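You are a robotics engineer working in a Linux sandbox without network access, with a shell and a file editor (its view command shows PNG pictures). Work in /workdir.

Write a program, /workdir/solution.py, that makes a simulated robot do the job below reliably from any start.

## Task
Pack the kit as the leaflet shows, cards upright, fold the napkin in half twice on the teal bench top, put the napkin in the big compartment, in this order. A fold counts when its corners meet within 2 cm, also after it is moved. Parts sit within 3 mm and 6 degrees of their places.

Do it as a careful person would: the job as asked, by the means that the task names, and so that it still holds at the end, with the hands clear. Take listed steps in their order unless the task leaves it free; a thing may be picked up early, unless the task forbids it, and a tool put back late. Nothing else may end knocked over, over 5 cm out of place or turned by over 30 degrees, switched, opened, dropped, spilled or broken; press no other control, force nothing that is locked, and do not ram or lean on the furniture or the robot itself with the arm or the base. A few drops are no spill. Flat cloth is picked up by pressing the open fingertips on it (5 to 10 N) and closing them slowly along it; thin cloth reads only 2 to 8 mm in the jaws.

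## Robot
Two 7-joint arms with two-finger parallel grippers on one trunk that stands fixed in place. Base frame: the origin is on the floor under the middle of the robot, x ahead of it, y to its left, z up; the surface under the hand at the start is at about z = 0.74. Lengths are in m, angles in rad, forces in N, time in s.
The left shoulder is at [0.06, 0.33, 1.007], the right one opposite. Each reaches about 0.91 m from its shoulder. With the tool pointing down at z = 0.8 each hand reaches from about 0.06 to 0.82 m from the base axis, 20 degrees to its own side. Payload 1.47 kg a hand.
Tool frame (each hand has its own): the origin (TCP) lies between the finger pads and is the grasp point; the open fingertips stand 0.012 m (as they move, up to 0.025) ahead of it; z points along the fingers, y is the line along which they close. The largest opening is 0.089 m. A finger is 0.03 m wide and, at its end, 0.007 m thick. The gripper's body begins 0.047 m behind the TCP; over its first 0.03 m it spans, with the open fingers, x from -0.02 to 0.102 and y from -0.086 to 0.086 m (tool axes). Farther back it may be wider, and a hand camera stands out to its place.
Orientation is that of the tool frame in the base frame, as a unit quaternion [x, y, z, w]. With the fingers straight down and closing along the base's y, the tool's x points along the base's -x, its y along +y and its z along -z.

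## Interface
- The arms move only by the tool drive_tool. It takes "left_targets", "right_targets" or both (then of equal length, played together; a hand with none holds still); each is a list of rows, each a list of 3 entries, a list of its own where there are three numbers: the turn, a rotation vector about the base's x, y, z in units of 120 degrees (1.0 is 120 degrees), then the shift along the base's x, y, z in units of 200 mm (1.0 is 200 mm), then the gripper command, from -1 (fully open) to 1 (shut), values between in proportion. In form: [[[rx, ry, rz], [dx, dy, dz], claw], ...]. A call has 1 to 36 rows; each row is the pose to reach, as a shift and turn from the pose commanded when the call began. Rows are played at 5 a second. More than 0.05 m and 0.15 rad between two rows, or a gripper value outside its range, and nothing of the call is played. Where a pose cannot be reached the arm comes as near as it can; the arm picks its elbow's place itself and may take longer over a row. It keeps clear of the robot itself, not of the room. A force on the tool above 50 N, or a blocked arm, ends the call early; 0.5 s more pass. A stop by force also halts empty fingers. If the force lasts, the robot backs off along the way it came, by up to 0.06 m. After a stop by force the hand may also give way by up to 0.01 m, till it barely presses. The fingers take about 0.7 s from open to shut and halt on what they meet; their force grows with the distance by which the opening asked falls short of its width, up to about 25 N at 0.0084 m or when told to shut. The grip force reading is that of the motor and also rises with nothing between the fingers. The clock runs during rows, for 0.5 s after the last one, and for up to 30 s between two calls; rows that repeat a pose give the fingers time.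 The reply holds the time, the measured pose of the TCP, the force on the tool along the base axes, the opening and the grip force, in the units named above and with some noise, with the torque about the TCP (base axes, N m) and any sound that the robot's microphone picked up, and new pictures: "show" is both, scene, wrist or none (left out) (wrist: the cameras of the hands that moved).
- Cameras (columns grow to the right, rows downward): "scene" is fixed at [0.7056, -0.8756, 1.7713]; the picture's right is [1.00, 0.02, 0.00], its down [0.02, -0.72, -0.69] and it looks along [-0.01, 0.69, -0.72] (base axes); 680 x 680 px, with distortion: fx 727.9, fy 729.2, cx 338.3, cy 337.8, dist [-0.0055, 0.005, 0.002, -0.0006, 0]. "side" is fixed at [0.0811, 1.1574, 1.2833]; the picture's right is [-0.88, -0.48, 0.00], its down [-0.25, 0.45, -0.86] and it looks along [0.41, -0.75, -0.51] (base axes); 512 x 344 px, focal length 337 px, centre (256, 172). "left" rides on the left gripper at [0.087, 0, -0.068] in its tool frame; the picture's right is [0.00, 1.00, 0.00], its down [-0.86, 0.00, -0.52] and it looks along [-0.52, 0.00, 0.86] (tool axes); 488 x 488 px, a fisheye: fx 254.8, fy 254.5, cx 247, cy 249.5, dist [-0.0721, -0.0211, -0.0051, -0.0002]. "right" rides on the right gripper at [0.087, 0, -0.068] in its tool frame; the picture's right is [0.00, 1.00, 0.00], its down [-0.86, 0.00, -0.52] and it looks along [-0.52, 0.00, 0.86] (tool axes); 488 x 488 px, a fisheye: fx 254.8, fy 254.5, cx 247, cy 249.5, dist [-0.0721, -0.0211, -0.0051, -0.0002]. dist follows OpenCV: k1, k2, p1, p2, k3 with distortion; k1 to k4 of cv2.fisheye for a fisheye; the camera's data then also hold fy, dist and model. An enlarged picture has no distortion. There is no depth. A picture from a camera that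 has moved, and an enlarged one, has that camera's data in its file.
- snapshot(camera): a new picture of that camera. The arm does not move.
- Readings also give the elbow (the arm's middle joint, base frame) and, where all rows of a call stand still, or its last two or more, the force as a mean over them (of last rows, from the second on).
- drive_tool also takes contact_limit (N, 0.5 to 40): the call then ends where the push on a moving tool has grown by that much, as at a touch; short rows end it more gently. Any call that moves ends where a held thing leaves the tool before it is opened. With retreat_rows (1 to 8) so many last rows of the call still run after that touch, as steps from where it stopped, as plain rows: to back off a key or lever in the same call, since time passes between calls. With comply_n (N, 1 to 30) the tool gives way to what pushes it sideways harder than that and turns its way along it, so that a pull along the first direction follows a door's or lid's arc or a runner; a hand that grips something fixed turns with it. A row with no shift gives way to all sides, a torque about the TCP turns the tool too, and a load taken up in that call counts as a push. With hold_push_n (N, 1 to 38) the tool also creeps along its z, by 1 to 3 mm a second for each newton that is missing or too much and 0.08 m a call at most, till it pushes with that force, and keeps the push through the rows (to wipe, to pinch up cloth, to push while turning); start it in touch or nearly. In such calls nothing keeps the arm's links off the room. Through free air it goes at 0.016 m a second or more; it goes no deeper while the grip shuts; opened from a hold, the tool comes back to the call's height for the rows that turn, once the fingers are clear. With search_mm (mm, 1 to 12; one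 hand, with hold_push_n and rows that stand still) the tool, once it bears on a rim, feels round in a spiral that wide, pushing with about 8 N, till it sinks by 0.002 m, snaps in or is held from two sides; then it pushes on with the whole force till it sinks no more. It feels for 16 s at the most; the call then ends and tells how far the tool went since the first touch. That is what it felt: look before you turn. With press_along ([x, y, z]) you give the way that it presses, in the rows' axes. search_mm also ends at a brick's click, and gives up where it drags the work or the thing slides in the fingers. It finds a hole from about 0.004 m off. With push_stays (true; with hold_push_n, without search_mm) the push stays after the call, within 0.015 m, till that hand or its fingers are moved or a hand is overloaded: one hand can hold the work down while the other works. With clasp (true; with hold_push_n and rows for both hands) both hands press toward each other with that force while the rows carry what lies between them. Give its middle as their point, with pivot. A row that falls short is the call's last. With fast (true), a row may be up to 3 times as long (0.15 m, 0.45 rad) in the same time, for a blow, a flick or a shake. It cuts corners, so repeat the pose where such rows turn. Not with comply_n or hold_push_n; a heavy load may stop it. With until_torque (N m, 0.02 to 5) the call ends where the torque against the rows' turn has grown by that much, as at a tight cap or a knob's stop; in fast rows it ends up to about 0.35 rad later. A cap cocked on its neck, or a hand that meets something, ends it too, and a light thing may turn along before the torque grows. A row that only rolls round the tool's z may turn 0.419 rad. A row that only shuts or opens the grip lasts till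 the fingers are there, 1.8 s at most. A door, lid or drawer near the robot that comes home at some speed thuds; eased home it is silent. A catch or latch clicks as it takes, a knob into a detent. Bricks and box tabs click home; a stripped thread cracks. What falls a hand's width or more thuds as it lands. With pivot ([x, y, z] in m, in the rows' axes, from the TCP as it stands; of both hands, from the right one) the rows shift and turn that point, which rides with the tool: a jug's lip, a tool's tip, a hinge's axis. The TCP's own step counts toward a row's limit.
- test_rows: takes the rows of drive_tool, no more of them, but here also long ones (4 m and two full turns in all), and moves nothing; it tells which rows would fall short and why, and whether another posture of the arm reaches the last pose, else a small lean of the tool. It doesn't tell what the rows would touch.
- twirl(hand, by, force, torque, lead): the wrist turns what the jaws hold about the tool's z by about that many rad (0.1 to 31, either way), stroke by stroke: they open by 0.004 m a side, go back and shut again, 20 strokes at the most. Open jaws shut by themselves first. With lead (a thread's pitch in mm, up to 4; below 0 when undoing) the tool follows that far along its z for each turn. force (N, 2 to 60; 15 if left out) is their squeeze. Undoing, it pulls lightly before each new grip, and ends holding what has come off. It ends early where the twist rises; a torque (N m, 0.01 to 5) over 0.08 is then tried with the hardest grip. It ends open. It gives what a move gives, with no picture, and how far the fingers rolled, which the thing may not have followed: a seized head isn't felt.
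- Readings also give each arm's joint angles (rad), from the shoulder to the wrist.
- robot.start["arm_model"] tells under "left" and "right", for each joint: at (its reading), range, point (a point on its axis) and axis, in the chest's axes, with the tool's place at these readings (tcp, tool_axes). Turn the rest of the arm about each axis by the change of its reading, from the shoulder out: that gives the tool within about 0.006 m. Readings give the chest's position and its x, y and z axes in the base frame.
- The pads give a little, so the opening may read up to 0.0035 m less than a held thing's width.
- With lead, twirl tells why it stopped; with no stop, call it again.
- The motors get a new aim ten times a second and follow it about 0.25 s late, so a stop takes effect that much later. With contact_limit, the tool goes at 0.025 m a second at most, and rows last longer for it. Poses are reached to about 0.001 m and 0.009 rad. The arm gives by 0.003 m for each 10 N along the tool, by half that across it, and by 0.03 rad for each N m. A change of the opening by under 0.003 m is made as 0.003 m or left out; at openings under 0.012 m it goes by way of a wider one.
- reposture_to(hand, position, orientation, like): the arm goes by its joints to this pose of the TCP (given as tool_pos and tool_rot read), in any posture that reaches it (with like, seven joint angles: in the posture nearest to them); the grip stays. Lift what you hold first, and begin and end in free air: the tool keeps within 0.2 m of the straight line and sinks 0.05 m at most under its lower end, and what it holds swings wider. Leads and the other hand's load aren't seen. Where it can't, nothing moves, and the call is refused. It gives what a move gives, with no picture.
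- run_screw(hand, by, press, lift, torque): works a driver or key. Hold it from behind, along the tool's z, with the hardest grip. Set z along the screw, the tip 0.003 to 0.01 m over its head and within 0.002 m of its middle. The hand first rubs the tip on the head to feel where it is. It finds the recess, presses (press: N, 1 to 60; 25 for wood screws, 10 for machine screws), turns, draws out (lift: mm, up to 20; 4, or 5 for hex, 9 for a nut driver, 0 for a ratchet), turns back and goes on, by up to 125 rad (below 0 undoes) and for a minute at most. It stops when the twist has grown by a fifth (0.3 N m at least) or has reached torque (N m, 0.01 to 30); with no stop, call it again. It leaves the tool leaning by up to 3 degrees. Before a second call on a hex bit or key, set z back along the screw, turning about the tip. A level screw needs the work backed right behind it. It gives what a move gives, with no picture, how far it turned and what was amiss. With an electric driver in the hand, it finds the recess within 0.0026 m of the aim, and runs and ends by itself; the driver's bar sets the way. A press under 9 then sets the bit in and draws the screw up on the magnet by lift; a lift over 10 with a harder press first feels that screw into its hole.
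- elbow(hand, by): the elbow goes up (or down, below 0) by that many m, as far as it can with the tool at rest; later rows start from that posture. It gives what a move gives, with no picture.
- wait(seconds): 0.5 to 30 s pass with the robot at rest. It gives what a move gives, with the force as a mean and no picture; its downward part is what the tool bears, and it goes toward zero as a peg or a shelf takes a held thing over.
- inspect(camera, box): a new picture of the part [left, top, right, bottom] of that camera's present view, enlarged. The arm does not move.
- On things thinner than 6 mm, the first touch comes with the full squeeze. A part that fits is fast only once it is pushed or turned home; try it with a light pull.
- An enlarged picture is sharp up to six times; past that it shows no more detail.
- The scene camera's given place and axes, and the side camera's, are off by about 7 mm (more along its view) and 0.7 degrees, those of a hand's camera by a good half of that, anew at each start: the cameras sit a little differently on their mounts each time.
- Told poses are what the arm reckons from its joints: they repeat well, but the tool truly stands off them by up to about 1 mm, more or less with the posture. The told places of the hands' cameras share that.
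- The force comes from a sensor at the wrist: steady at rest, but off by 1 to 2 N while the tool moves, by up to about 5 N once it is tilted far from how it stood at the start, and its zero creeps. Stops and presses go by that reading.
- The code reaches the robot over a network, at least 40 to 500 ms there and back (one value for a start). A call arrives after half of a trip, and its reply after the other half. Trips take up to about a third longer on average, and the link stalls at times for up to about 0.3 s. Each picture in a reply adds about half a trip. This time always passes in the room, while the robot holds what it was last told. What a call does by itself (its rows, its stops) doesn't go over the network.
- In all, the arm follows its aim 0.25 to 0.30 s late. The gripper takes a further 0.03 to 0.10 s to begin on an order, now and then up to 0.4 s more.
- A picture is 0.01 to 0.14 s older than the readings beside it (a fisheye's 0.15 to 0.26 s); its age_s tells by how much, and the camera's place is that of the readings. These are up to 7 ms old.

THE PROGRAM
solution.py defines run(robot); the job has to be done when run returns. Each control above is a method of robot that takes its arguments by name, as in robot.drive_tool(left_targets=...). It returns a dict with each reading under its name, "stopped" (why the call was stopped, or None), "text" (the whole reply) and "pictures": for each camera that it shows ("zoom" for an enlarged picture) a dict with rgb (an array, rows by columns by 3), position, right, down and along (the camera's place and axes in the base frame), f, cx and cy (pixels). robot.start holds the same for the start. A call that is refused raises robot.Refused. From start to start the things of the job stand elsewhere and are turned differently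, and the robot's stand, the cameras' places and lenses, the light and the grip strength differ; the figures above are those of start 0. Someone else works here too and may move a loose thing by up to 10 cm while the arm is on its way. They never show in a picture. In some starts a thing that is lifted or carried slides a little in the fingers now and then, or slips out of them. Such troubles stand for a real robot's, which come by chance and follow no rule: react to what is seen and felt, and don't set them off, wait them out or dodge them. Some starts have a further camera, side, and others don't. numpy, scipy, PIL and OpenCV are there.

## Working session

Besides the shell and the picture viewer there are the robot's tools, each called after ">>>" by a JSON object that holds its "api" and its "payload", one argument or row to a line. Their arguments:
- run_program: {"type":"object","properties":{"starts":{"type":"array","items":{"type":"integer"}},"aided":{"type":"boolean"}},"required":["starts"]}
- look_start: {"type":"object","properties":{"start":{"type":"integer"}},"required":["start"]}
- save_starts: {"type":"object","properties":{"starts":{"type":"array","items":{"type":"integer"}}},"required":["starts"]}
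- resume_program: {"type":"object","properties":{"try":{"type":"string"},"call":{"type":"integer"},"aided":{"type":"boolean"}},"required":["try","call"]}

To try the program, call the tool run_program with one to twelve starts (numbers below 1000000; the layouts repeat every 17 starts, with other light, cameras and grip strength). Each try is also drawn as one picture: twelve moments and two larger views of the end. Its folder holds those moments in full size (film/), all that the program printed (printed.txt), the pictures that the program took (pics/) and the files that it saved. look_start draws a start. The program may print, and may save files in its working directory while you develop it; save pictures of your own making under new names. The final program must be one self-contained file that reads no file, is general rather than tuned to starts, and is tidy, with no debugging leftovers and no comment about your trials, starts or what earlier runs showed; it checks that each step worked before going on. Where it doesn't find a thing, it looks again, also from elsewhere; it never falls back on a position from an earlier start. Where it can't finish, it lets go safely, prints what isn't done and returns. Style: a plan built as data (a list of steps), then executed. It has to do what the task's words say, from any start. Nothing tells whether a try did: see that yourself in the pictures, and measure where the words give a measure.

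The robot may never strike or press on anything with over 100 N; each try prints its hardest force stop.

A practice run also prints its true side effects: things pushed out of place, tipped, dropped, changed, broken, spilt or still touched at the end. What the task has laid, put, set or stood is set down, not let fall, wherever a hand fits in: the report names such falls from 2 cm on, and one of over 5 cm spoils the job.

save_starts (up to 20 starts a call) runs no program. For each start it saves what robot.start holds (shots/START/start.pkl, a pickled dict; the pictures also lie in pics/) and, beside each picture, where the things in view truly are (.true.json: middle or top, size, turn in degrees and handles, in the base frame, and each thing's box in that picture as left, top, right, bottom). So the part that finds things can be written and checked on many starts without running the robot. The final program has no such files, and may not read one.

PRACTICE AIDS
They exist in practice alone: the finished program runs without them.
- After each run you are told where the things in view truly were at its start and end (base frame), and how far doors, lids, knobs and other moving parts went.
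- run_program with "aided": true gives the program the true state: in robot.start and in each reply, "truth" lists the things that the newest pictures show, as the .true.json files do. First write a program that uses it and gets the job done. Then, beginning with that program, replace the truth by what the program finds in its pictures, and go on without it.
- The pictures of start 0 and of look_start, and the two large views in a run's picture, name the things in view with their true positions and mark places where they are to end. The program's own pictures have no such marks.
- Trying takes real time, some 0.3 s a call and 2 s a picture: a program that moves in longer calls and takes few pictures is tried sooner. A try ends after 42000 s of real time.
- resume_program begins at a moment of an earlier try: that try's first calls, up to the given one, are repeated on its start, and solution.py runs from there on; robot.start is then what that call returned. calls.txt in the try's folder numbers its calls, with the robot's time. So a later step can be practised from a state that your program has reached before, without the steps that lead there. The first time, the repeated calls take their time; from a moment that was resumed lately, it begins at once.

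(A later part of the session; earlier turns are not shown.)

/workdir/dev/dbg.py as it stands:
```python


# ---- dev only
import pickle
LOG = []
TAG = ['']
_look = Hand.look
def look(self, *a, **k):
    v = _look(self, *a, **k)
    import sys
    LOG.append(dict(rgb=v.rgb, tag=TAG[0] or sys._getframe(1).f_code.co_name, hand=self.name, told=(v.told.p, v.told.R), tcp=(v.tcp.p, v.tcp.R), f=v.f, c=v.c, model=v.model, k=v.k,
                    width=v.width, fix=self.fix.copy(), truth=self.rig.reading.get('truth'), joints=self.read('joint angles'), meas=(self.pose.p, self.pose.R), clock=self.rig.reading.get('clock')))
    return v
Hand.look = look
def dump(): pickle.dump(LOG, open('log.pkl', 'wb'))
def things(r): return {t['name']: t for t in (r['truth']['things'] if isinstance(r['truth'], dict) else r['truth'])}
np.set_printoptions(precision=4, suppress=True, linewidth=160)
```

View /tmp/m1.png

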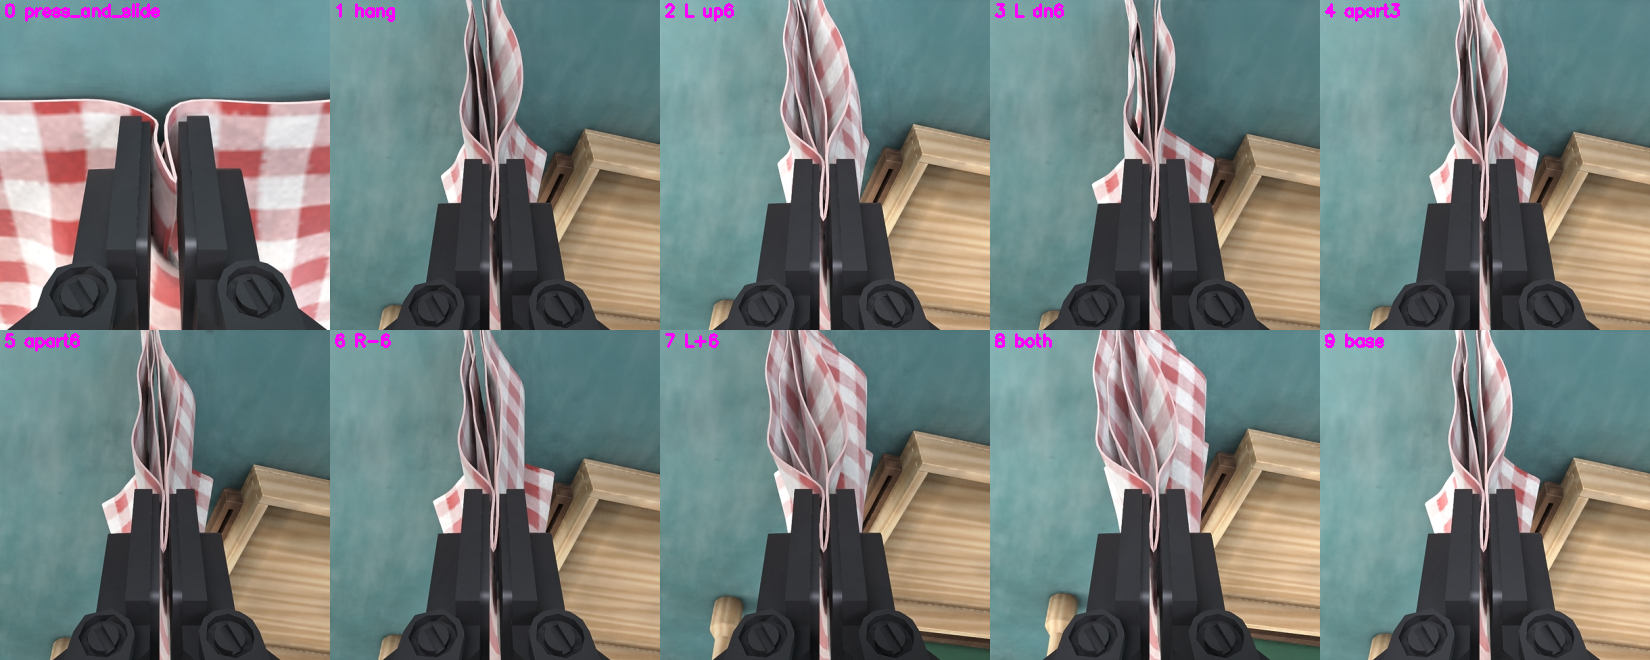

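```bash
cd /workdir; ls; ls dev runs; cat b.sh; cat dev/p0_base.py dev/p1_hand.py
```

```text
dev/p7_napkin.py (Cloth, find_cloth) good; dev/p8_fold.py (drag + fold 1 work, run 015). Build: ./b.sh dev/cal.py dev/e6.py. Pinch must close ALONG a free edge. Fold 2 pinch (w40, 7.5N) took only the top layer (width .0026).
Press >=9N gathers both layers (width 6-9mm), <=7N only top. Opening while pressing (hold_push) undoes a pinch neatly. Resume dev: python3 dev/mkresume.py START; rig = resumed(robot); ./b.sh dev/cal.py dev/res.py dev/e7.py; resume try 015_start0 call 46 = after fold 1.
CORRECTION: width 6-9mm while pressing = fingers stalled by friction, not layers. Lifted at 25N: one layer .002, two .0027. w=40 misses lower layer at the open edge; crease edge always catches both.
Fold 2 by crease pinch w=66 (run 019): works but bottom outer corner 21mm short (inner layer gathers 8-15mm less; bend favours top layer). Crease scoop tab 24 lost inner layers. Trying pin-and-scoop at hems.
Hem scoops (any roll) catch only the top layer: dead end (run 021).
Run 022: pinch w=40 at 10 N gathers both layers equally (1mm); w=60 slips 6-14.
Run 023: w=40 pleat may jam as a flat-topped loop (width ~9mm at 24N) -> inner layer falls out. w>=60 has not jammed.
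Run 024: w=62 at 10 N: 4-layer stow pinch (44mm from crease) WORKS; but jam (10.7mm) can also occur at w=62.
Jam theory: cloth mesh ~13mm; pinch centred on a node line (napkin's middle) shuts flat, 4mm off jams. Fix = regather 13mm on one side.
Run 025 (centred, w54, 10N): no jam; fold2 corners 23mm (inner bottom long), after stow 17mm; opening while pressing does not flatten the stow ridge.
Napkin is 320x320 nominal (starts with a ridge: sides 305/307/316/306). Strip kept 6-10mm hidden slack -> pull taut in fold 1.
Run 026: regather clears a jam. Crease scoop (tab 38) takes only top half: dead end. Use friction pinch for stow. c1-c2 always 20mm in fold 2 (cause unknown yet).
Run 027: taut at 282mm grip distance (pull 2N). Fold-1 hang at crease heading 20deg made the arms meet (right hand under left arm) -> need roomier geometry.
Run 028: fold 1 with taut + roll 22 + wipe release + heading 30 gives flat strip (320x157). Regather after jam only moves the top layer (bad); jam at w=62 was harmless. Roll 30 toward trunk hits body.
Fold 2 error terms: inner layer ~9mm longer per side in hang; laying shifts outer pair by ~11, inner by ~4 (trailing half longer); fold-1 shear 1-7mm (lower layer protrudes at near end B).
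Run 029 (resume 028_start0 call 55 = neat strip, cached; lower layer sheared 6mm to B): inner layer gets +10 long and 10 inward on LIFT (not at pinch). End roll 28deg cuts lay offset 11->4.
__pycache__
b.sh
dev
pics
runs
shots
solution.py
start0
tools_montage.py
dev:
base.py
cal.py
core.py
dbg.py
e1.py
e2.py
e3.py
e4.py
e5.py
e6.py
e7.py
e8.py
e_calib.py
fitgeo.py
fix006.pkl
lib.py
mkresume.py
nap.py
p0_base.py
p1_hand.py
p2_edges.py
p3_kit.py
p7_napkin.py
p8_fold.py
rect.py
res.py
show.py

runs:
002_start0
003_start0
004_start0
005_start0
005_start4
005_start7
006_start0
006_start1
006_start2
006_start3
006_start4
006_start5
006_start6
006_start7
006_start8
007_start7
008_start0
009_start0
010_start0
011_start4
012_start0
013_start0
014_start0
015_start0
016_start0
017_start0
018_start0
019_start0
020_start0
021_start0
022_start0
023_start0
024_start0
025_start0
026_start0
027_start0
028_start0
029_start0
030_start0
#!/bin/bash
# dev build: parts + debug hooks + experiment files
cd /workdir; cat dev/p[0-9]_*.py dev/dbg.py "$@" > solution.py; python3 -m py_compile solution.py
import cv2
import numpy as np
from scipy.spatial.transform import Rotation

HANDS = ('left', 'right')
BENCH = 0.74
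MM = 0.001
UP = np.array([0.0, 0.0, 1.0])
EYE = np.array([0.087, 0.0, -0.068])      # the hand camera in the tool frame
GAZE = np.array([-0.516, 0.0, 0.857])     # its line of sight
OPEN = 0.0887
CRUISE = BENCH + 0.2                      # the TCP's least height on its way
rad = np.radians
norm = np.linalg.norm


class Trouble(Exception):
    """A step that cannot be finished."""


# ---------------------------------------------------------------- geometry

def turn(vector):
    return cv2.Rodrigues(np.array(vector, float))[0]


def turn_of(matrix):
    return Rotation.from_matrix(matrix).as_rotvec()


def wrap(angle, period=2 * np.pi):
    return (angle + period / 2) % period - period / 2


def heading(angle):
    return np.array([np.cos(angle), np.sin(angle), 0.0])


def bearing(vector):
    return np.arctan2(vector[1], vector[0])


def unit(vectors):
    return vectors / (norm(vectors, axis=-1, keepdims=True) + 1e-12)


class Pose:
    """A place and an attitude; pose @ other chains two, pose(points) maps points."""

    def __init__(self, p=(0, 0, 0), R=np.eye(3)):
        self.p, self.R = np.array(p, float), np.array(R, float)

    def __matmul__(self, other):
        return Pose(self(other.p), self.R @ other.R)

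    def __call__(self, points):
        return np.asarray(points, float) @ self.R.T + self.p

    def __add__(self, shift):
        return Pose(self.p + shift, self.R)

    def inv(self):
        return Pose(-self.p @ self.R, self.R.T)

    def nudged(self, x):
        """Shifted by x[:3] and turned by x[3:], both in its own axes."""
        return self @ Pose(x[:3], turn(x[3:6]))

    def at_height(self, z):
        return Pose([self.p[0], self.p[1], z], self.R)

    def toward(self, other, share):
        return Pose(self.p + share * (other.p - self.p), turn(share * turn_of(other.R @ self.R.T)) @ self.R)

    def gap(self, other):
        return norm(other.p - self.p), norm(turn_of(other.R @ self.R.T))

    @property
    def yaw(self):
        return bearing(self.R[:, 0])


def upright(p, yaw=0.0):
    return Pose(p, turn([0, 0, yaw]))


def tool(p, yaw, tilt=0.0):
    """A tool pose: the camera stands out toward yaw, and the fingers lean that way by tilt."""
    return Pose(p, turn([0, 0, yaw]) @ turn([0, -tilt, 0]) @ np.diag([1.0, -1.0, -1.0]))


def viewpoint(target, yaw, tilt, distance):
    """The tool pose whose camera looks straight at the target."""
    R = tool(target, yaw, tilt).R
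    return Pose(np.asarray(target) - R @ (GAZE * distance + EYE), R)


def overhead(target, yaw, height, tilt=0.17):
    """The tool pose whose camera stands straight over the target."""
    R = tool(target, yaw, tilt).R
    return Pose(np.asarray(target) + height * UP - R @ EYE, R)


def corners(low, high):
    return np.array([[x, y, z] for x in (low[0], high[0]) for y in (low[1], high[1]) for z in (low[2], high[2])])


# ---------------------------------------------------------------- cameras

class View:
    """A picture, its lens, and the poses of the camera and of the hand that took it."""

    def __init__(self, data, hand=None, tcp=None, width=OPEN):
        self.rgb = data['rgb']
        u, _, vt = np.linalg.svd(np.array([data['right'], data['down'], data['along']], float).T)
        self.told = self.eye = Pose(data['position'], u @ vt)
        self.f = np.array([data['f'], data.get('fy', data['f'])])
        self.c = np.array([data['cx'], data['cy']]) - 0.5
        self.model, self.k = data.get('model'), data.get('dist')
        self.hand, self.tcp, self.width = hand, tcp, width

    def bend(self, angle):
        a2 = angle * angle
        return angle * (1 + a2 * (self.k[0] + a2 * (self.k[1] + a2 * (self.k[2] + a2 * self.k[3]))))

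    def project(self, points, eye=None):
        eye = eye or self.eye
        local = (np.asarray(points, float) - eye.p) @ eye.R
        xy, z = local[..., :2], local[..., 2:]
        if self.model == 'fisheye':
            r = norm(xy, axis=-1, keepdims=True) + 1e-12
            return xy / r * self.bend(np.minimum(np.arctan2(r, z), 1.35)) * self.f + self.c
        return xy / np.maximum(z, 1e-4) * self.f + self.c

    def inside(self, pixels, margin=3):
        ok = (pixels.min(-1) > margin) & (pixels[..., 0] < self.rgb.shape[1] - 1 - margin)
        ok &= pixels[..., 1] < self.rgb.shape[0] - 1 - margin
        return ok & (norm(pixels - self.c, axis=-1) < 236 - margin) if self.model == 'fisheye' else ok


def sample(image, pixels):
    """The image's values at an array of pixel positions."""
    flat = np.clip(pixels, -9, 9000).reshape(-1, 2).astype(np.float32)
    count = len(flat)
    flat = np.concatenate([flat, np.zeros((-count % 1024 or 1024, 2), np.float32)]).reshape(-1, 1024, 2)
    values = cv2.remap(image, flat, None, cv2.INTER_LINEAR)
    return values.reshape(-1, *image.shape[2:])[:count].reshape(*pixels.shape[:-1], *image.shape[2:])


# ---------------------------------------------------------------- arms

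class Linkage:
    """The joints of one arm, to tell which poses it reaches and in which posture."""

    def __init__(self, model, chest):
        self.zero = np.array(model['at'])
        self.limits = np.array(model['range'])
        self.points = chest(model['point'])
        self.axes = unit(np.array(model['axis'])) @ chest.R.T
        self.tcp = chest @ Pose(model['tcp'], np.array(model['tool_axes']).T)
        self.shoulder = self.points[0]

    def forward(self, joints):
        """The tool's pose, and the points and axes of the joints."""
        R, p, points, axes = np.eye(3), np.zeros(3), [], []
        for point, axis, angle in zip(self.points, self.axes, joints - self.zero):
            points.append(R @ point + p)
            axes.append(R @ axis)
            R = R @ turn(axis * angle)
            p = points[-1] - R @ point
        return Pose(p, R) @ self.tcp, np.array(points), np.array(axes)

    def spare(self, pose):
        """How much reach is left at this pose, with the wrist on the shoulder's side."""
        way = self.shoulder - pose([0, 0, -0.247])
        along = way @ pose.R[:, 2]
        return 0.649 - np.hypot(along, norm(way - along * pose.R[:, 2]) - 0.076)

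    def azimuth(self, point):
        return bearing(np.asarray(point) - self.shoulder)

    def eased(self, pose, spare=0.015):
        """The pose, leaning about the fingertips away from the shoulder as far as the reach needs."""
        tips, leaning = pose([0, 0, 0.023]), pose
        axis = heading(self.azimuth(pose.p) - np.pi / 2)
        for angle in np.arange(0.01, 0.9, 0.01):
            if self.spare(leaning) >= spare:
                break
            leaning = Pose(tips, turn(angle * axis)) @ (pose + -tips)
        return leaning

    def swing(self, pose):
        """How far the hand is turned from pointing its camera away from the shoulder."""
        return wrap(pose.yaw - self.azimuth(pose.p))

    def posture(self, pose):
        """Joint angles for the pose with the elbow up and the wrist unflipped, or None."""
        start = self.azimuth(pose.p)
        joints = np.array([start * self.axes[0, 2], 0.2, 0, 1.6, 0, 1.2, -self.swing(pose)])
        weights = np.array([1, 1, 0.6, 1, 0.6, 1, 1.5])
        for step in range(70):
            now, points, axes = self.forward(joints)
            error = np.concatenate([pose.p - now.p, 0.3 * turn_of(pose.R @ now.R.T)])
            if step > 35 and norm(error) < 1e-4:
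                inside = (joints > self.limits[:, 0] + 0.12) & (joints < self.limits[:, 1] - 0.12)
                return joints if inside.all() else None
            J = np.vstack([np.cross(axes, now.p - points).T, 0.3 * axes.T]) * weights
            inverse = J.T @ np.linalg.inv(J @ J.T + 2e-4 * np.eye(6))
            wish = -0.3 * joints * [0, 0, 1, 0, 1, 0, 0] * (step < 35)
            change = weights * (inverse @ (error - J @ wish) + wish)
            joints = joints + change * min(1, 0.3 / (abs(change).max() + 1e-9))
        return None


def claw_for(width):
    return float(np.clip(1 - 2 * width / 0.0893, -1, 1))


def easing(count):
    shares = np.arange(1, count + 1) / count
    return shares - 0.2 * np.sin(2 * np.pi * shares) / (2 * np.pi)


def between(start, goals, pace, arm=0.2):
    """Poses from start through the goals, at most pace apart, easing in and out of each leg."""
    poses = []
    for goal in goals:
        length, angle = start.gap(goal)
        count = int(np.ceil(1.2 * max(length / pace, angle / min(0.14, pace / arm), 1e-6)))
        poses += [start.toward(goal, share) for share in easing(count)]
        start = goal
    return poses


def row(start, pose, claw):
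    return [(turn_of(pose.R @ start.R.T) / rad(120)).tolist(), ((pose.p - start.p) / 0.2).tolist(), float(claw)]


class Hand:
    """One arm with its gripper and camera."""

    def __init__(self, rig, name):
        start = rig.robot.start
        self.rig, self.robot, self.name = rig, rig.robot, name
        chest = Pose(start['chest position'], np.array(start['chest axes']).T)
        self.arm = Linkage(start['arm_model'][name], chest)
        self.side = 1 if name == 'left' else -1
        self.rest = tool([0.42, 0.45 * self.side, 1.06], 0.2 * self.side, 0.15)
        self.claw = -1.0
        self.lens = View(start['pictures'][name])
        self.mount = self.pose.inv() @ self.lens.told
        self.fix = np.zeros(6)

    def read(self, what):
        return np.array(self.rig.reading[f'{self.name}_{what}'])

    @property
    def pose(self):
        return Pose(self.read('tool_pos'), Rotation.from_quat(self.read('tool_rot')).as_matrix())

    @property
    def width(self):
        return float(self.read('gripper_width'))

    def play(self, poses, claws=None, **options):
        return self.rig.play({self: poses}, {self: claws} if claws is not None else {}, **options)

    def move(self, *goals, pace=0.045, hold=0, **options):
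        return self.play(between(self.pose, goals, pace) + [goals[-1]] * hold, **options)

    def route(self, goal, height=CRUISE):
        """Three stations to the goal: up clear of the bench, half way round, and over the goal."""
        first, last = (pose.at_height(max(pose.p[2], height)) for pose in (self.pose, goal))
        half = first.toward(last, 0.5)
        swings = self.arm.swing(first), self.arm.swing(last)
        if abs(swings[0] - swings[1]) > 2:
            half = tool(half.p, self.arm.azimuth(half.p) + np.mean(swings))
        return [self.arm.eased(pose) for pose in (first, half, last)]

    def go(self, goal, height=CRUISE, hold=0):
        return self.rig.go({self: goal}, height, hold)

    def grip(self, width):
        """Sets the opening; a width of 0 squeezes with the full force."""
        return self.rig.grip([self], width)

    def reposture(self, pose):
        joints = self.arm.posture(pose)
        if joints is None:
            return False
        try:
            self.rig.note(self.robot.reposture_to(
                hand=self.name, position=pose.p.tolist(), like=joints.tolist(),
                orientation=Rotation.from_matrix(pose.R).as_quat().tolist()))
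        except self.robot.Refused:
            return False
        return True

    def look(self, points=None, pad=5):
        """A new picture from this hand: the whole fisheye, or enlarged round the points."""
        if points is None:
            data = self.rig.note(self.robot.snapshot(camera=self.name))['pictures'][self.name]
        else:
            pixels = self.lens.project(points, (self.pose @ self.mount).nudged(self.fix))
            middle = np.clip((pixels.min(0) + pixels.max(0)) / 2, 60, 428)
            half = np.clip(np.ptp(pixels, axis=0).max() / 2 + pad, 30, 150)
            box = np.clip([middle - half, middle + half], 0, 488).ravel().astype(int).tolist()
            data = self.rig.note(self.robot.inspect(camera=self.name, box=box))['pictures']['zoom']
        view = View(data, self, None, self.width)
        view.tcp = view.told @ self.mount.inv()
        view.eye = view.told.nudged(self.fix)
        return view


class Rig:
    """The robot with its latest readings."""

    def __init__(self, robot):
        self.robot, self.reading = robot, dict(robot.start)
        self.left, self.right = self.hands = [Hand(self, name) for name in HANDS]

    def note(self, reply):
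        self.reading.update(reply)
        return reply

    def play(self, paths, claws, **options):
        """Drives each hand through its poses, one a row; tells why that ended early, if it did."""
        starts = {hand: hand.pose for hand in paths}
        steps = {hand: [(starts[hand], hand.claw)] for hand in paths}
        for k, poses in enumerate(zip(*paths.values())):
            gaps = np.array([steps[hand][-1][0].gap(pose) for hand, pose in zip(paths, poses)])
            count = int((gaps / [0.049, 0.147]).max()) + 1
            for hand, pose in zip(paths, poses):
                last, claw = steps[hand][-1][0], claws[hand][k] if hand in claws else hand.claw
                steps[hand] += [(last.toward(pose, (j + 1) / count), claw) for j in range(count)]
        for first in range(1, max(map(len, steps.values())), 36):
            rows = {}
            for hand in paths:
                part = steps[hand][first:first + 36]
                rows[hand.name + '_targets'] = [row(starts[hand], pose, claw) for pose, claw in part]
                starts[hand], hand.claw = part[-1]
            reply = self.note(self.robot.drive_tool(**rows, **options))
            short = [str(value) for key, value in reply.items() if 'out of reach' in key]
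            if reply['stopped'] or short:
                return reply['stopped'] or 'out of reach: ' + short[0]
        return None

    def move(self, goals, pace=0.045, hold=0, **options):
        """Moves the hands together, each through its own list of goals."""
        paths = {hand: [hand.pose] for hand in goals}
        for leg in zip(*goals.values()):
            count = max(len(between(paths[hand][-1], [goal], pace)) for hand, goal in zip(goals, leg))
            for hand, goal in zip(goals, leg):
                paths[hand] += [paths[hand][-1].toward(goal, share) for share in easing(count)]
        return self.play({hand: path[1:] + path[-1:] * hold for hand, path in paths.items()}, {}, **options)

    def go(self, goals, height=CRUISE, hold=0):
        """Takes the hands to their goals over the tops of things."""
        return self.move({hand: hand.route(goal, height) + [goal] for hand, goal in goals.items()}, hold=hold)

    def grip(self, hands, width, rows=2):
        return self.play({hand: [hand.pose] * rows for hand in hands}, {hand: [claw_for(width)] * rows for hand in hands})

    def carry(self, grips, frames):
        """Takes the hands along with a moving frame, in which grips gives their poses."""
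        return self.play({hand: [hand.arm.eased(frame @ grip) for frame in frames] for hand, grip in grips.items()}, {})
```

```bash
cd /workdir; cat dev/p2_edges.py dev/p3_kit.py
```

```text
# ---------------------------------------------------------------- fitting outlines to pictures

def edge(a, b, outward, sign=0, step=0.004):
    """Rows of point, tangent, outward direction and sign (+1: brighter outward, 0: either)."""
    a, b = np.array(a, float), np.array(b, float)
    count = max(2, int(norm(b - a) / step))
    points = a + (b - a) * ((np.arange(count) + 0.5) / count)[:, None]
    return np.hstack([points, np.tile([*unit(b - a), *outward, sign], (count, 1))])


def ring(centre, radius, sign=0, count=28):
    angles = (np.arange(count) + 0.3) * 2 * np.pi / count
    out = np.stack([np.cos(angles), np.sin(angles), 0 * angles], 1)
    return np.hstack([centre + radius * out, np.cross(UP, out), out, np.full((count, 1), sign)])


def gripper_mask(view):
    """The pixels that the hand's own fingers and body may cover."""
    half = view.width / 2
    tip = fingertip(view.width) + 0.0015
    lumps = [corners([-0.04, -0.05, -0.09], [0.022, 0.05, -0.042])]
    for side in (-1, 1):
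        lumps += [corners([-0.0165, half - 0.001, tip - 0.04], [0.0165, half + 0.0082, tip]) * [1, side, 1],
                  corners([-0.012, half, tip - 0.05], [0.012, half + 0.014, tip - 0.018]) * [1, side, 1],
                  corners([-0.02, half - 0.002, -0.06], [0.02, half + 0.03, tip - 0.036]) * [1, side, 1]]
    return cover(view, [view.tcp(lump) for lump in lumps])


def fingertip(width):
    """How far the fingertips stand ahead of the TCP."""
    return np.sqrt(0.055 ** 2 - (width / 2 - 0.01) ** 2) - 0.031


def cover(view, lumps, mask=None):
    """Marks the pixels covered by convex lumps, each given by its corners."""
    mask = np.zeros(view.rgb.shape[:2], np.uint8) if mask is None else mask
    for lump in lumps:
        lump = np.vstack([lump, (lump + np.roll(lump, 1, 0)) / 2, (lump + np.roll(lump, 2, 0)) / 2])
        ahead = (lump - view.eye.p) @ view.eye.R[:, 2] > 0.01
        if ahead.sum() > 2:
            pixels = np.clip(view.project(lump[ahead]), -4000, 4000)
            cv2.fillConvexPoly(mask, cv2.convexHull(pixels.round().astype(np.int32)), 1)
    return mask


def across(view, rows, eye, mask):
    """The rows of an outline that can be seen, with their pixels, normals and pixels per metre."""
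    pixels = view.project(rows[:, :3], eye)
    along = unit(view.project(rows[:, :3] + 1e-4 * rows[:, 3:6], eye) - pixels)
    normals = along[:, ::-1] * [-1, 1]
    outward = ((view.project(rows[:, :3] + 1e-4 * rows[:, 6:9], eye) - pixels) * normals).sum(1)
    normals *= np.where(outward < 0, -1, 1)[:, None]
    seen = view.inside(pixels, 5) & (sample(mask, pixels) == 0) & ((rows[:, :3] - eye.p) @ eye.R[:, 2] > 0.02)
    scale = view.f[0] / np.median(norm(rows[:, :3] - eye.p, axis=1)) if len(rows) else 1.0
    return rows[seen], pixels[seen], normals[seen], scale


def contrast(change, signs):
    """The strength of an edge from the change of colour over it."""
    either = norm(change, axis=-1) / np.sqrt(3)
    return np.where(signs == 0, either, signs * change.mean(-1))


def trace(view, rows, eye, mask, reach):
    """Looks for the picture's edge within reach (m) of each point of the outline."""
    rows, pixels, normals, scale = across(view, rows, eye, mask)
    reach = max(reach * scale, 2.5)
    step = max(0.5, reach / 16)
    image = cv2.GaussianBlur(view.rgb.astype(np.float32), (0, 0), max(0.7, step))
    offsets = np.arange(-int(reach / step) - 2, int(reach / step) + 3) * step
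    line = pixels[:, None] + normals[:, None] * offsets[:, None]
    sideways = 1.5 * normals[:, None, ::-1] * [-1, 1]
    colours = sum(sample(image, line + k * sideways) for k in (-1, 0, 1)) / 3
    change = (colours[:, 3:] - colours[:, :-3]) * 120 / (colours[:, 3:] + colours[:, :-3] + 60).mean(-1, keepdims=True)
    strength = contrast(change, rows[:, 9:10])
    offsets = (offsets[3:] + offsets[:-3]) / 2
    peaks = strength[:, 1:-1] * (strength[:, 1:-1] >= np.maximum(strength[:, :-2], strength[:, 2:]))
    best = (np.sqrt(np.maximum(peaks, 0)) * np.exp(-(offsets[1:-1] / reach) ** 2)).argmax(1) + 1
    a, b, c = (strength[np.arange(len(best)), best + k] for k in (-1, 0, 1))
    shift = offsets[best] + step * np.clip((a - c) / np.minimum(2 * (a - 2 * b + c), -1e-6), -1, 1)
    weight = np.clip((b - 2.5) / 5, 0, 1) * (b >= np.maximum(a, c))
    return rows[:, :3], pixels + normals * shift[:, None], normals, weight, scale


def fit(terms, spread, reaches, start=None):
    """Finds the small changes x that lay outlines onto the edges in pictures.

    A term is (view, mask, outline, eye): eye(x) is the camera's pose in the outline's frame, and
    outline(eye) the rows to look for. spread tells how far each entry of x may be from zero.
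    Returns x, the share of the outlines that was met, and how many points were in view.
    """
    spread = np.array(spread, float)
    x = np.zeros(len(spread)) if start is None else np.array(start, float)
    for reach in reaches:
        marks = [trace(view, outline(eye(x)), eye(x), mask, reach) for view, mask, outline, eye in terms]
        weights = np.concatenate([mark[3] for mark in marks])
        scales = np.concatenate([np.full(len(mark[3]), mark[4]) for mark in marks])
        if len(weights) < 8:
            return x, 0.0, len(weights)

        def misses(x):
            return np.concatenate([((view.project(mark[0], eye(x)) - mark[1]) * mark[2]).sum(1)
                                   for (view, _, _, eye), mark in zip(terms, marks)])

        miss = misses(x)
        J = np.stack([(misses(x + 1e-5 * e) - miss) / 1e-5 for e in np.eye(len(x))], 1)
        change = np.zeros(len(x))
        for softness in (1, 0.5, 0.25, 0.25):
            w = weights / (1 + ((miss + J @ change) / np.maximum(0.6, softness * reach * scales)) ** 2) ** 2
            change = -np.linalg.solve(J.T @ (J * w[:, None]) + np.diag(spread ** -2), J.T @ (w * miss) + x / spread ** 2)
        x = x + change
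    met = (weights > 0.2) & (abs(miss + J @ change) < np.maximum(1.0, 0.0005 * scales))
    return x, met.mean(), len(met)


# ---------------------------------------------------------------- colours

def tones(view):
    """Each pixel's redness, blueness and brightness in logarithms, relative to the bench top."""
    logs = np.log(cv2.GaussianBlur(view.rgb.astype(np.float32), (0, 0), 0.7) + 10)
    tone = np.dstack([logs[..., 0] - logs[..., 1], logs[..., 2] - logs[..., 1], logs.mean(2)])
    spots = tone[::4, ::4].reshape(-1, 3)
    teal = spots[(spots[:, 0] < -0.2) & (spots[:, 1] > -0.22)]
    return tone - (np.median(teal, 0) if len(teal) > 50 else np.median(spots, 0))


def likeness(tone, colour):
    """From 0 to 1, how well the tones agree with a colour given as ranges."""
    low, high = np.array(colour).T
    return np.exp(-((np.maximum(0, np.maximum(low - tone, tone - high)) / [0.07, 0.07, 0.14]) ** 2).sum(-1))


class Chart:
    """What several views show over a part of the bench, as maps at chosen heights."""

    def __init__(self, views, low, high, cell=0.003):
        self.cell = cell
        xs, ys = (np.arange(low[k], high[k], cell) for k in (0, 1))
        self.grid = np.stack([*np.meshgrid(xs, ys, indexing='ij'), np.full((len(xs), len(ys)), BENCH)], -1)
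        self.views = [(view, tones(view), gripper_mask(view)) for view in views]
        self.layers = {}

    def seen(self, height):
        """For each view, the tones of the cells at this height and which cells it shows."""
        if height not in self.layers:
            self.layers[height] = []
            for view, tone, mask in self.views:
                pixels = view.project(self.grid + height * UP)
                seen = view.inside(pixels) & (sample(mask, pixels) == 0)
                self.layers[height].append((sample(tone, pixels), seen))
        return self.layers[height]

    def layer(self, height, colour):
        """How much the views agree that each cell at this height has the colour."""
        votes = sum(likeness(tone, colour) * seen for tone, seen in self.seen(height))
        count = sum(seen for _, seen in self.seen(height))
        return ((votes / np.maximum(count, 1.15)) ** 2).astype(np.float32)

    def stencil(self, size, yaw):
        """Averages over a disc (one size) or rectangle (two), less a band round it."""
        reach = int((norm(size) / 2 + 0.02) / self.cell)
        spots = np.stack(np.meshgrid(*[np.arange(-reach, reach + 1) * self.cell] * 2, indexing='ij'), -1)
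        if len(size) == 1:
            beyond = norm(spots, axis=-1) - size[0] / 2
        else:
            beyond = (abs(spots @ turn([0, 0, yaw])[:2, :2]) - np.array(size) / 2).max(-1)
        inner = np.clip(0.5 - beyond / self.cell, 0, 1)
        band = (beyond > 0.003) & (beyond < 0.013)
        return (inner / inner.sum() - band / band.sum()).astype(np.float32)

    def guesses(self, patches, count, allowed=None):
        """The likeliest poses of a thing with these patches (height, colour, size), with their scores."""
        yaws = [0.0] if len(patches[0][2]) == 1 else rad(np.arange(-90, 90, 3))
        maps = [self.layer(height, colour) for height, colour, _ in patches]
        scores = np.array([sum(cv2.filter2D(layer, -1, self.stencil(patch[2], yaw), borderType=cv2.BORDER_CONSTANT)
                               for layer, patch in zip(maps, patches)) / len(maps) for yaw in yaws])
        best = scores.max(0) * (1 if allowed is None else allowed)
        found = []
        for _ in range(count):
            cell = np.unravel_index(best.argmax(), best.shape)
            found.append((upright(self.grid[cell], yaws[scores[:, cell[0], cell[1]].argmax()]), float(best[cell])))
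            best[norm(self.grid - self.grid[cell], axis=-1) < 0.02] = -1
        return found


# ---------------------------------------------------------------- the kit

# Colours as ranges of redness, blueness and brightness relative to the bench top.
GREEN = ((0.0, 0.2), (-0.8, -0.38), (-0.1, 0.7))
YELLOW = ((0.38, 0.55), (-1.1, -0.55), (0.2, 0.8))
RED = ((0.85, 1.5), (-0.42, -0.12), (-0.35, 0.3))
BLACK = ((0.28, 0.4), (-0.05, 0.03), (-0.95, -0.25))
WHITE = ((0.22, 0.34), (-0.03, 0.04), (0.7, 1.1))
IVORY = ((0.27, 0.37), (-0.14, -0.07), (0.0, 0.9))
WOOD = ((0.4, 0.53), (-0.3, -0.19), (-0.15, 0.7))
GOLD = ((0.42, 0.58), (-0.92, -0.62), (-0.55, 0.35))
AMBER = ((0.56, 0.9), (-0.6, -0.14), (-0.8, 0.05))
FOREST = ((-0.16, 0.08), (-0.23, -0.14), (-0.95, 0.1))
WALNUT = ((0.4, 0.56), (-0.18, -0.07), (-0.8, -0.15))

# The box's frame: x runs toward the holes, y to the left, and z starts on the bench.
FLOOR, TRAY, RIM, LEDGE = 0.006, 0.0222, 0.036, 0.0175
BACK_ROW, FRONT_ROW, PITCH = 0.1442, 0.0883, 0.053
HOLES = ([(BACK_ROW, (1.5 - k) * PITCH, r) for k, r in enumerate((0.021, 0.021, 0.019, 0.0175))]
         + [(FRONT_ROW, (1.5 - k) * PITCH, 0.016) for k in range(4)])
SLOT_LINE = -0.1729
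SLOTS = ((0.0359, 0.0916, 0.004), (-0.0577, 0.0495, 0.005))     # middle, length, width
GUIDE_LINE = 0.0555
BAY = np.array([-0.055, 0.0, FLOOR])                            # the middle of the big compartment
BOX_PATCHES = [(0.03, WOOD, (0.346, 0.236))]


def box_rows():
    far, near, half, wall = 0.18, -0.1656, 0.11775, 0.0075
    rows = [ring([x, y, TRAY], r, 1) for x, y, r in HOLES]
    for x, out in ((far, 1), (near, -1)):
        rows += [edge([x, -0.114, RIM], [x, 0.114, RIM], [out, 0, 0], -1, 0.006),
                 edge([x - out * wall, -0.105, RIM], [x - out * wall, 0.105, RIM], [-out, 0, 0], -1, 0.006)]
    for out in (-1, 1):
        rows.append(edge([near + 0.004, out * half, RIM], [far - 0.004, out * half, RIM], [0, out, 0], -1, 0.006))
        for y, length, width in SLOTS:
            x, end = SLOT_LINE + out * width / 2, y + out * length / 2
            rows += [edge([x, y - length / 2 + 0.002, LEDGE], [x, y + length / 2 - 0.002, LEDGE], [out, 0, 0], 1, 0.003),
                     edge([SLOT_LINE - 0.001, end, LEDGE], [SLOT_LINE + 0.001, end, LEDGE], [0, out, 0], 1, 0.0006)]
    return np.vstack(rows)


BOX_ROWS = box_rows()


def box_outline(eye):
    """The box's edges that stand out from this place: rims seen against what lies beyond, holes, slots."""
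    points, sight = BOX_ROWS[:, :3], eye.p - BOX_ROWS[:, :3]
    at_rim = points + sight * ((RIM - points[:, 2]) / sight[:, 2])[:, None]
    rim = (points[:, 2] == RIM) & ((sight * BOX_ROWS[:, 6:9]).sum(1) < -0.005)
    hole = (points[:, 2] == TRAY) & (at_rim[:, 0] < 0.170) & (abs(at_rim[:, 1]) < 0.108)
    slot = (points[:, 2] == LEDGE) & (at_rim[:, 0] < -0.1675)
    return BOX_ROWS[rim | hole | slot]


def finger_rows(width):
    """The edges of the fingers against the background, in the tool frame."""
    half, tip = width / 2, 0.0187
    rows = []
    for s in (-1, 1):
        rows += [edge([0.015, s * (half + 0.007), tip - 0.014], [0.015, s * (half + 0.007), tip - 0.001], [0, s, 0], 1, 0.0006),
                 edge([0.015, s * (half + 0.0026), tip], [0.015, s * (half + 0.0064), tip], [0, 0, 1], 1, 0.0002)]
    return np.vstack(rows)


def flat(x):
    """A change of (x, y, yaw) as a nudge of a pose."""
    return [x[0], x[1], 0, 0, 0, x[2]]


def find_box(view):
    """The box's pose from one wide picture, or None."""
    best = (0.45, None)
    mask = gripper_mask(view)
    for pose, _ in Chart([view], (0.2, -0.55), (1.0, 0.45), 0.005).guesses(BOX_PATCHES, 2):
        for half_turn in (0, np.pi):
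            guess = pose.nudged(flat([0, 0, half_turn])).nudged(flat([-0.007, 0, 0]))
            term = (view, mask, box_outline, lambda x: guess.nudged(flat(x)).inv() @ view.eye.nudged(x[3:]))
            x, met, count = fit([term], [0.01, 0.01, 0.05] + [0.003] * 6, (0.012, 0.008, 0.005, 0.003))
            if met > best[0] and count > 150:
                best = (met, guess.nudged(flat(x)))
    return best[1]


def solve_mount(views, finger_view, box):
    """The camera's offset from its told place, the box's pose, and how well both outlines were met."""
    def box_eye(k, view):
        return lambda x: box.nudged([*x[6:9], 0, 0, x[9]]).inv() @ view.told.nudged(x[:6] + x[10 + 6 * k:16 + 6 * k])

    spread = [0.005] * 3 + [0.007] * 3 + [0.01, 0.01, 0.0005, 0.03] + ([0.0003] * 3 + [0.0004] * 3) * len(views)
    terms = [(view, gripper_mask(view), box_outline, box_eye(k, view)) for k, view in enumerate(views)]
    x, _, _ = fit(terms, spread, (0.009, 0.007, 0.005, 0.003, 0.002))
    rows, clear = finger_rows(finger_view.width), np.zeros(finger_view.rgb.shape[:2], np.uint8)
    mount = finger_view.tcp.inv() @ finger_view.told
    terms.append((finger_view, clear, lambda eye: rows, lambda x: mount.nudged(x[:6])))
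    x, met, _ = fit(terms, spread, (0.003, 0.002, 0.0015, 0.001), x)
    fingers_met = fit([(finger_view, clear, lambda eye: rows, lambda _: mount.nudged(x[:6]))], [1], [0.001])[1]
    return x[:6], box.nudged([*x[6:8], 0, 0, 0, x[9]]), min(met, fingers_met)
```

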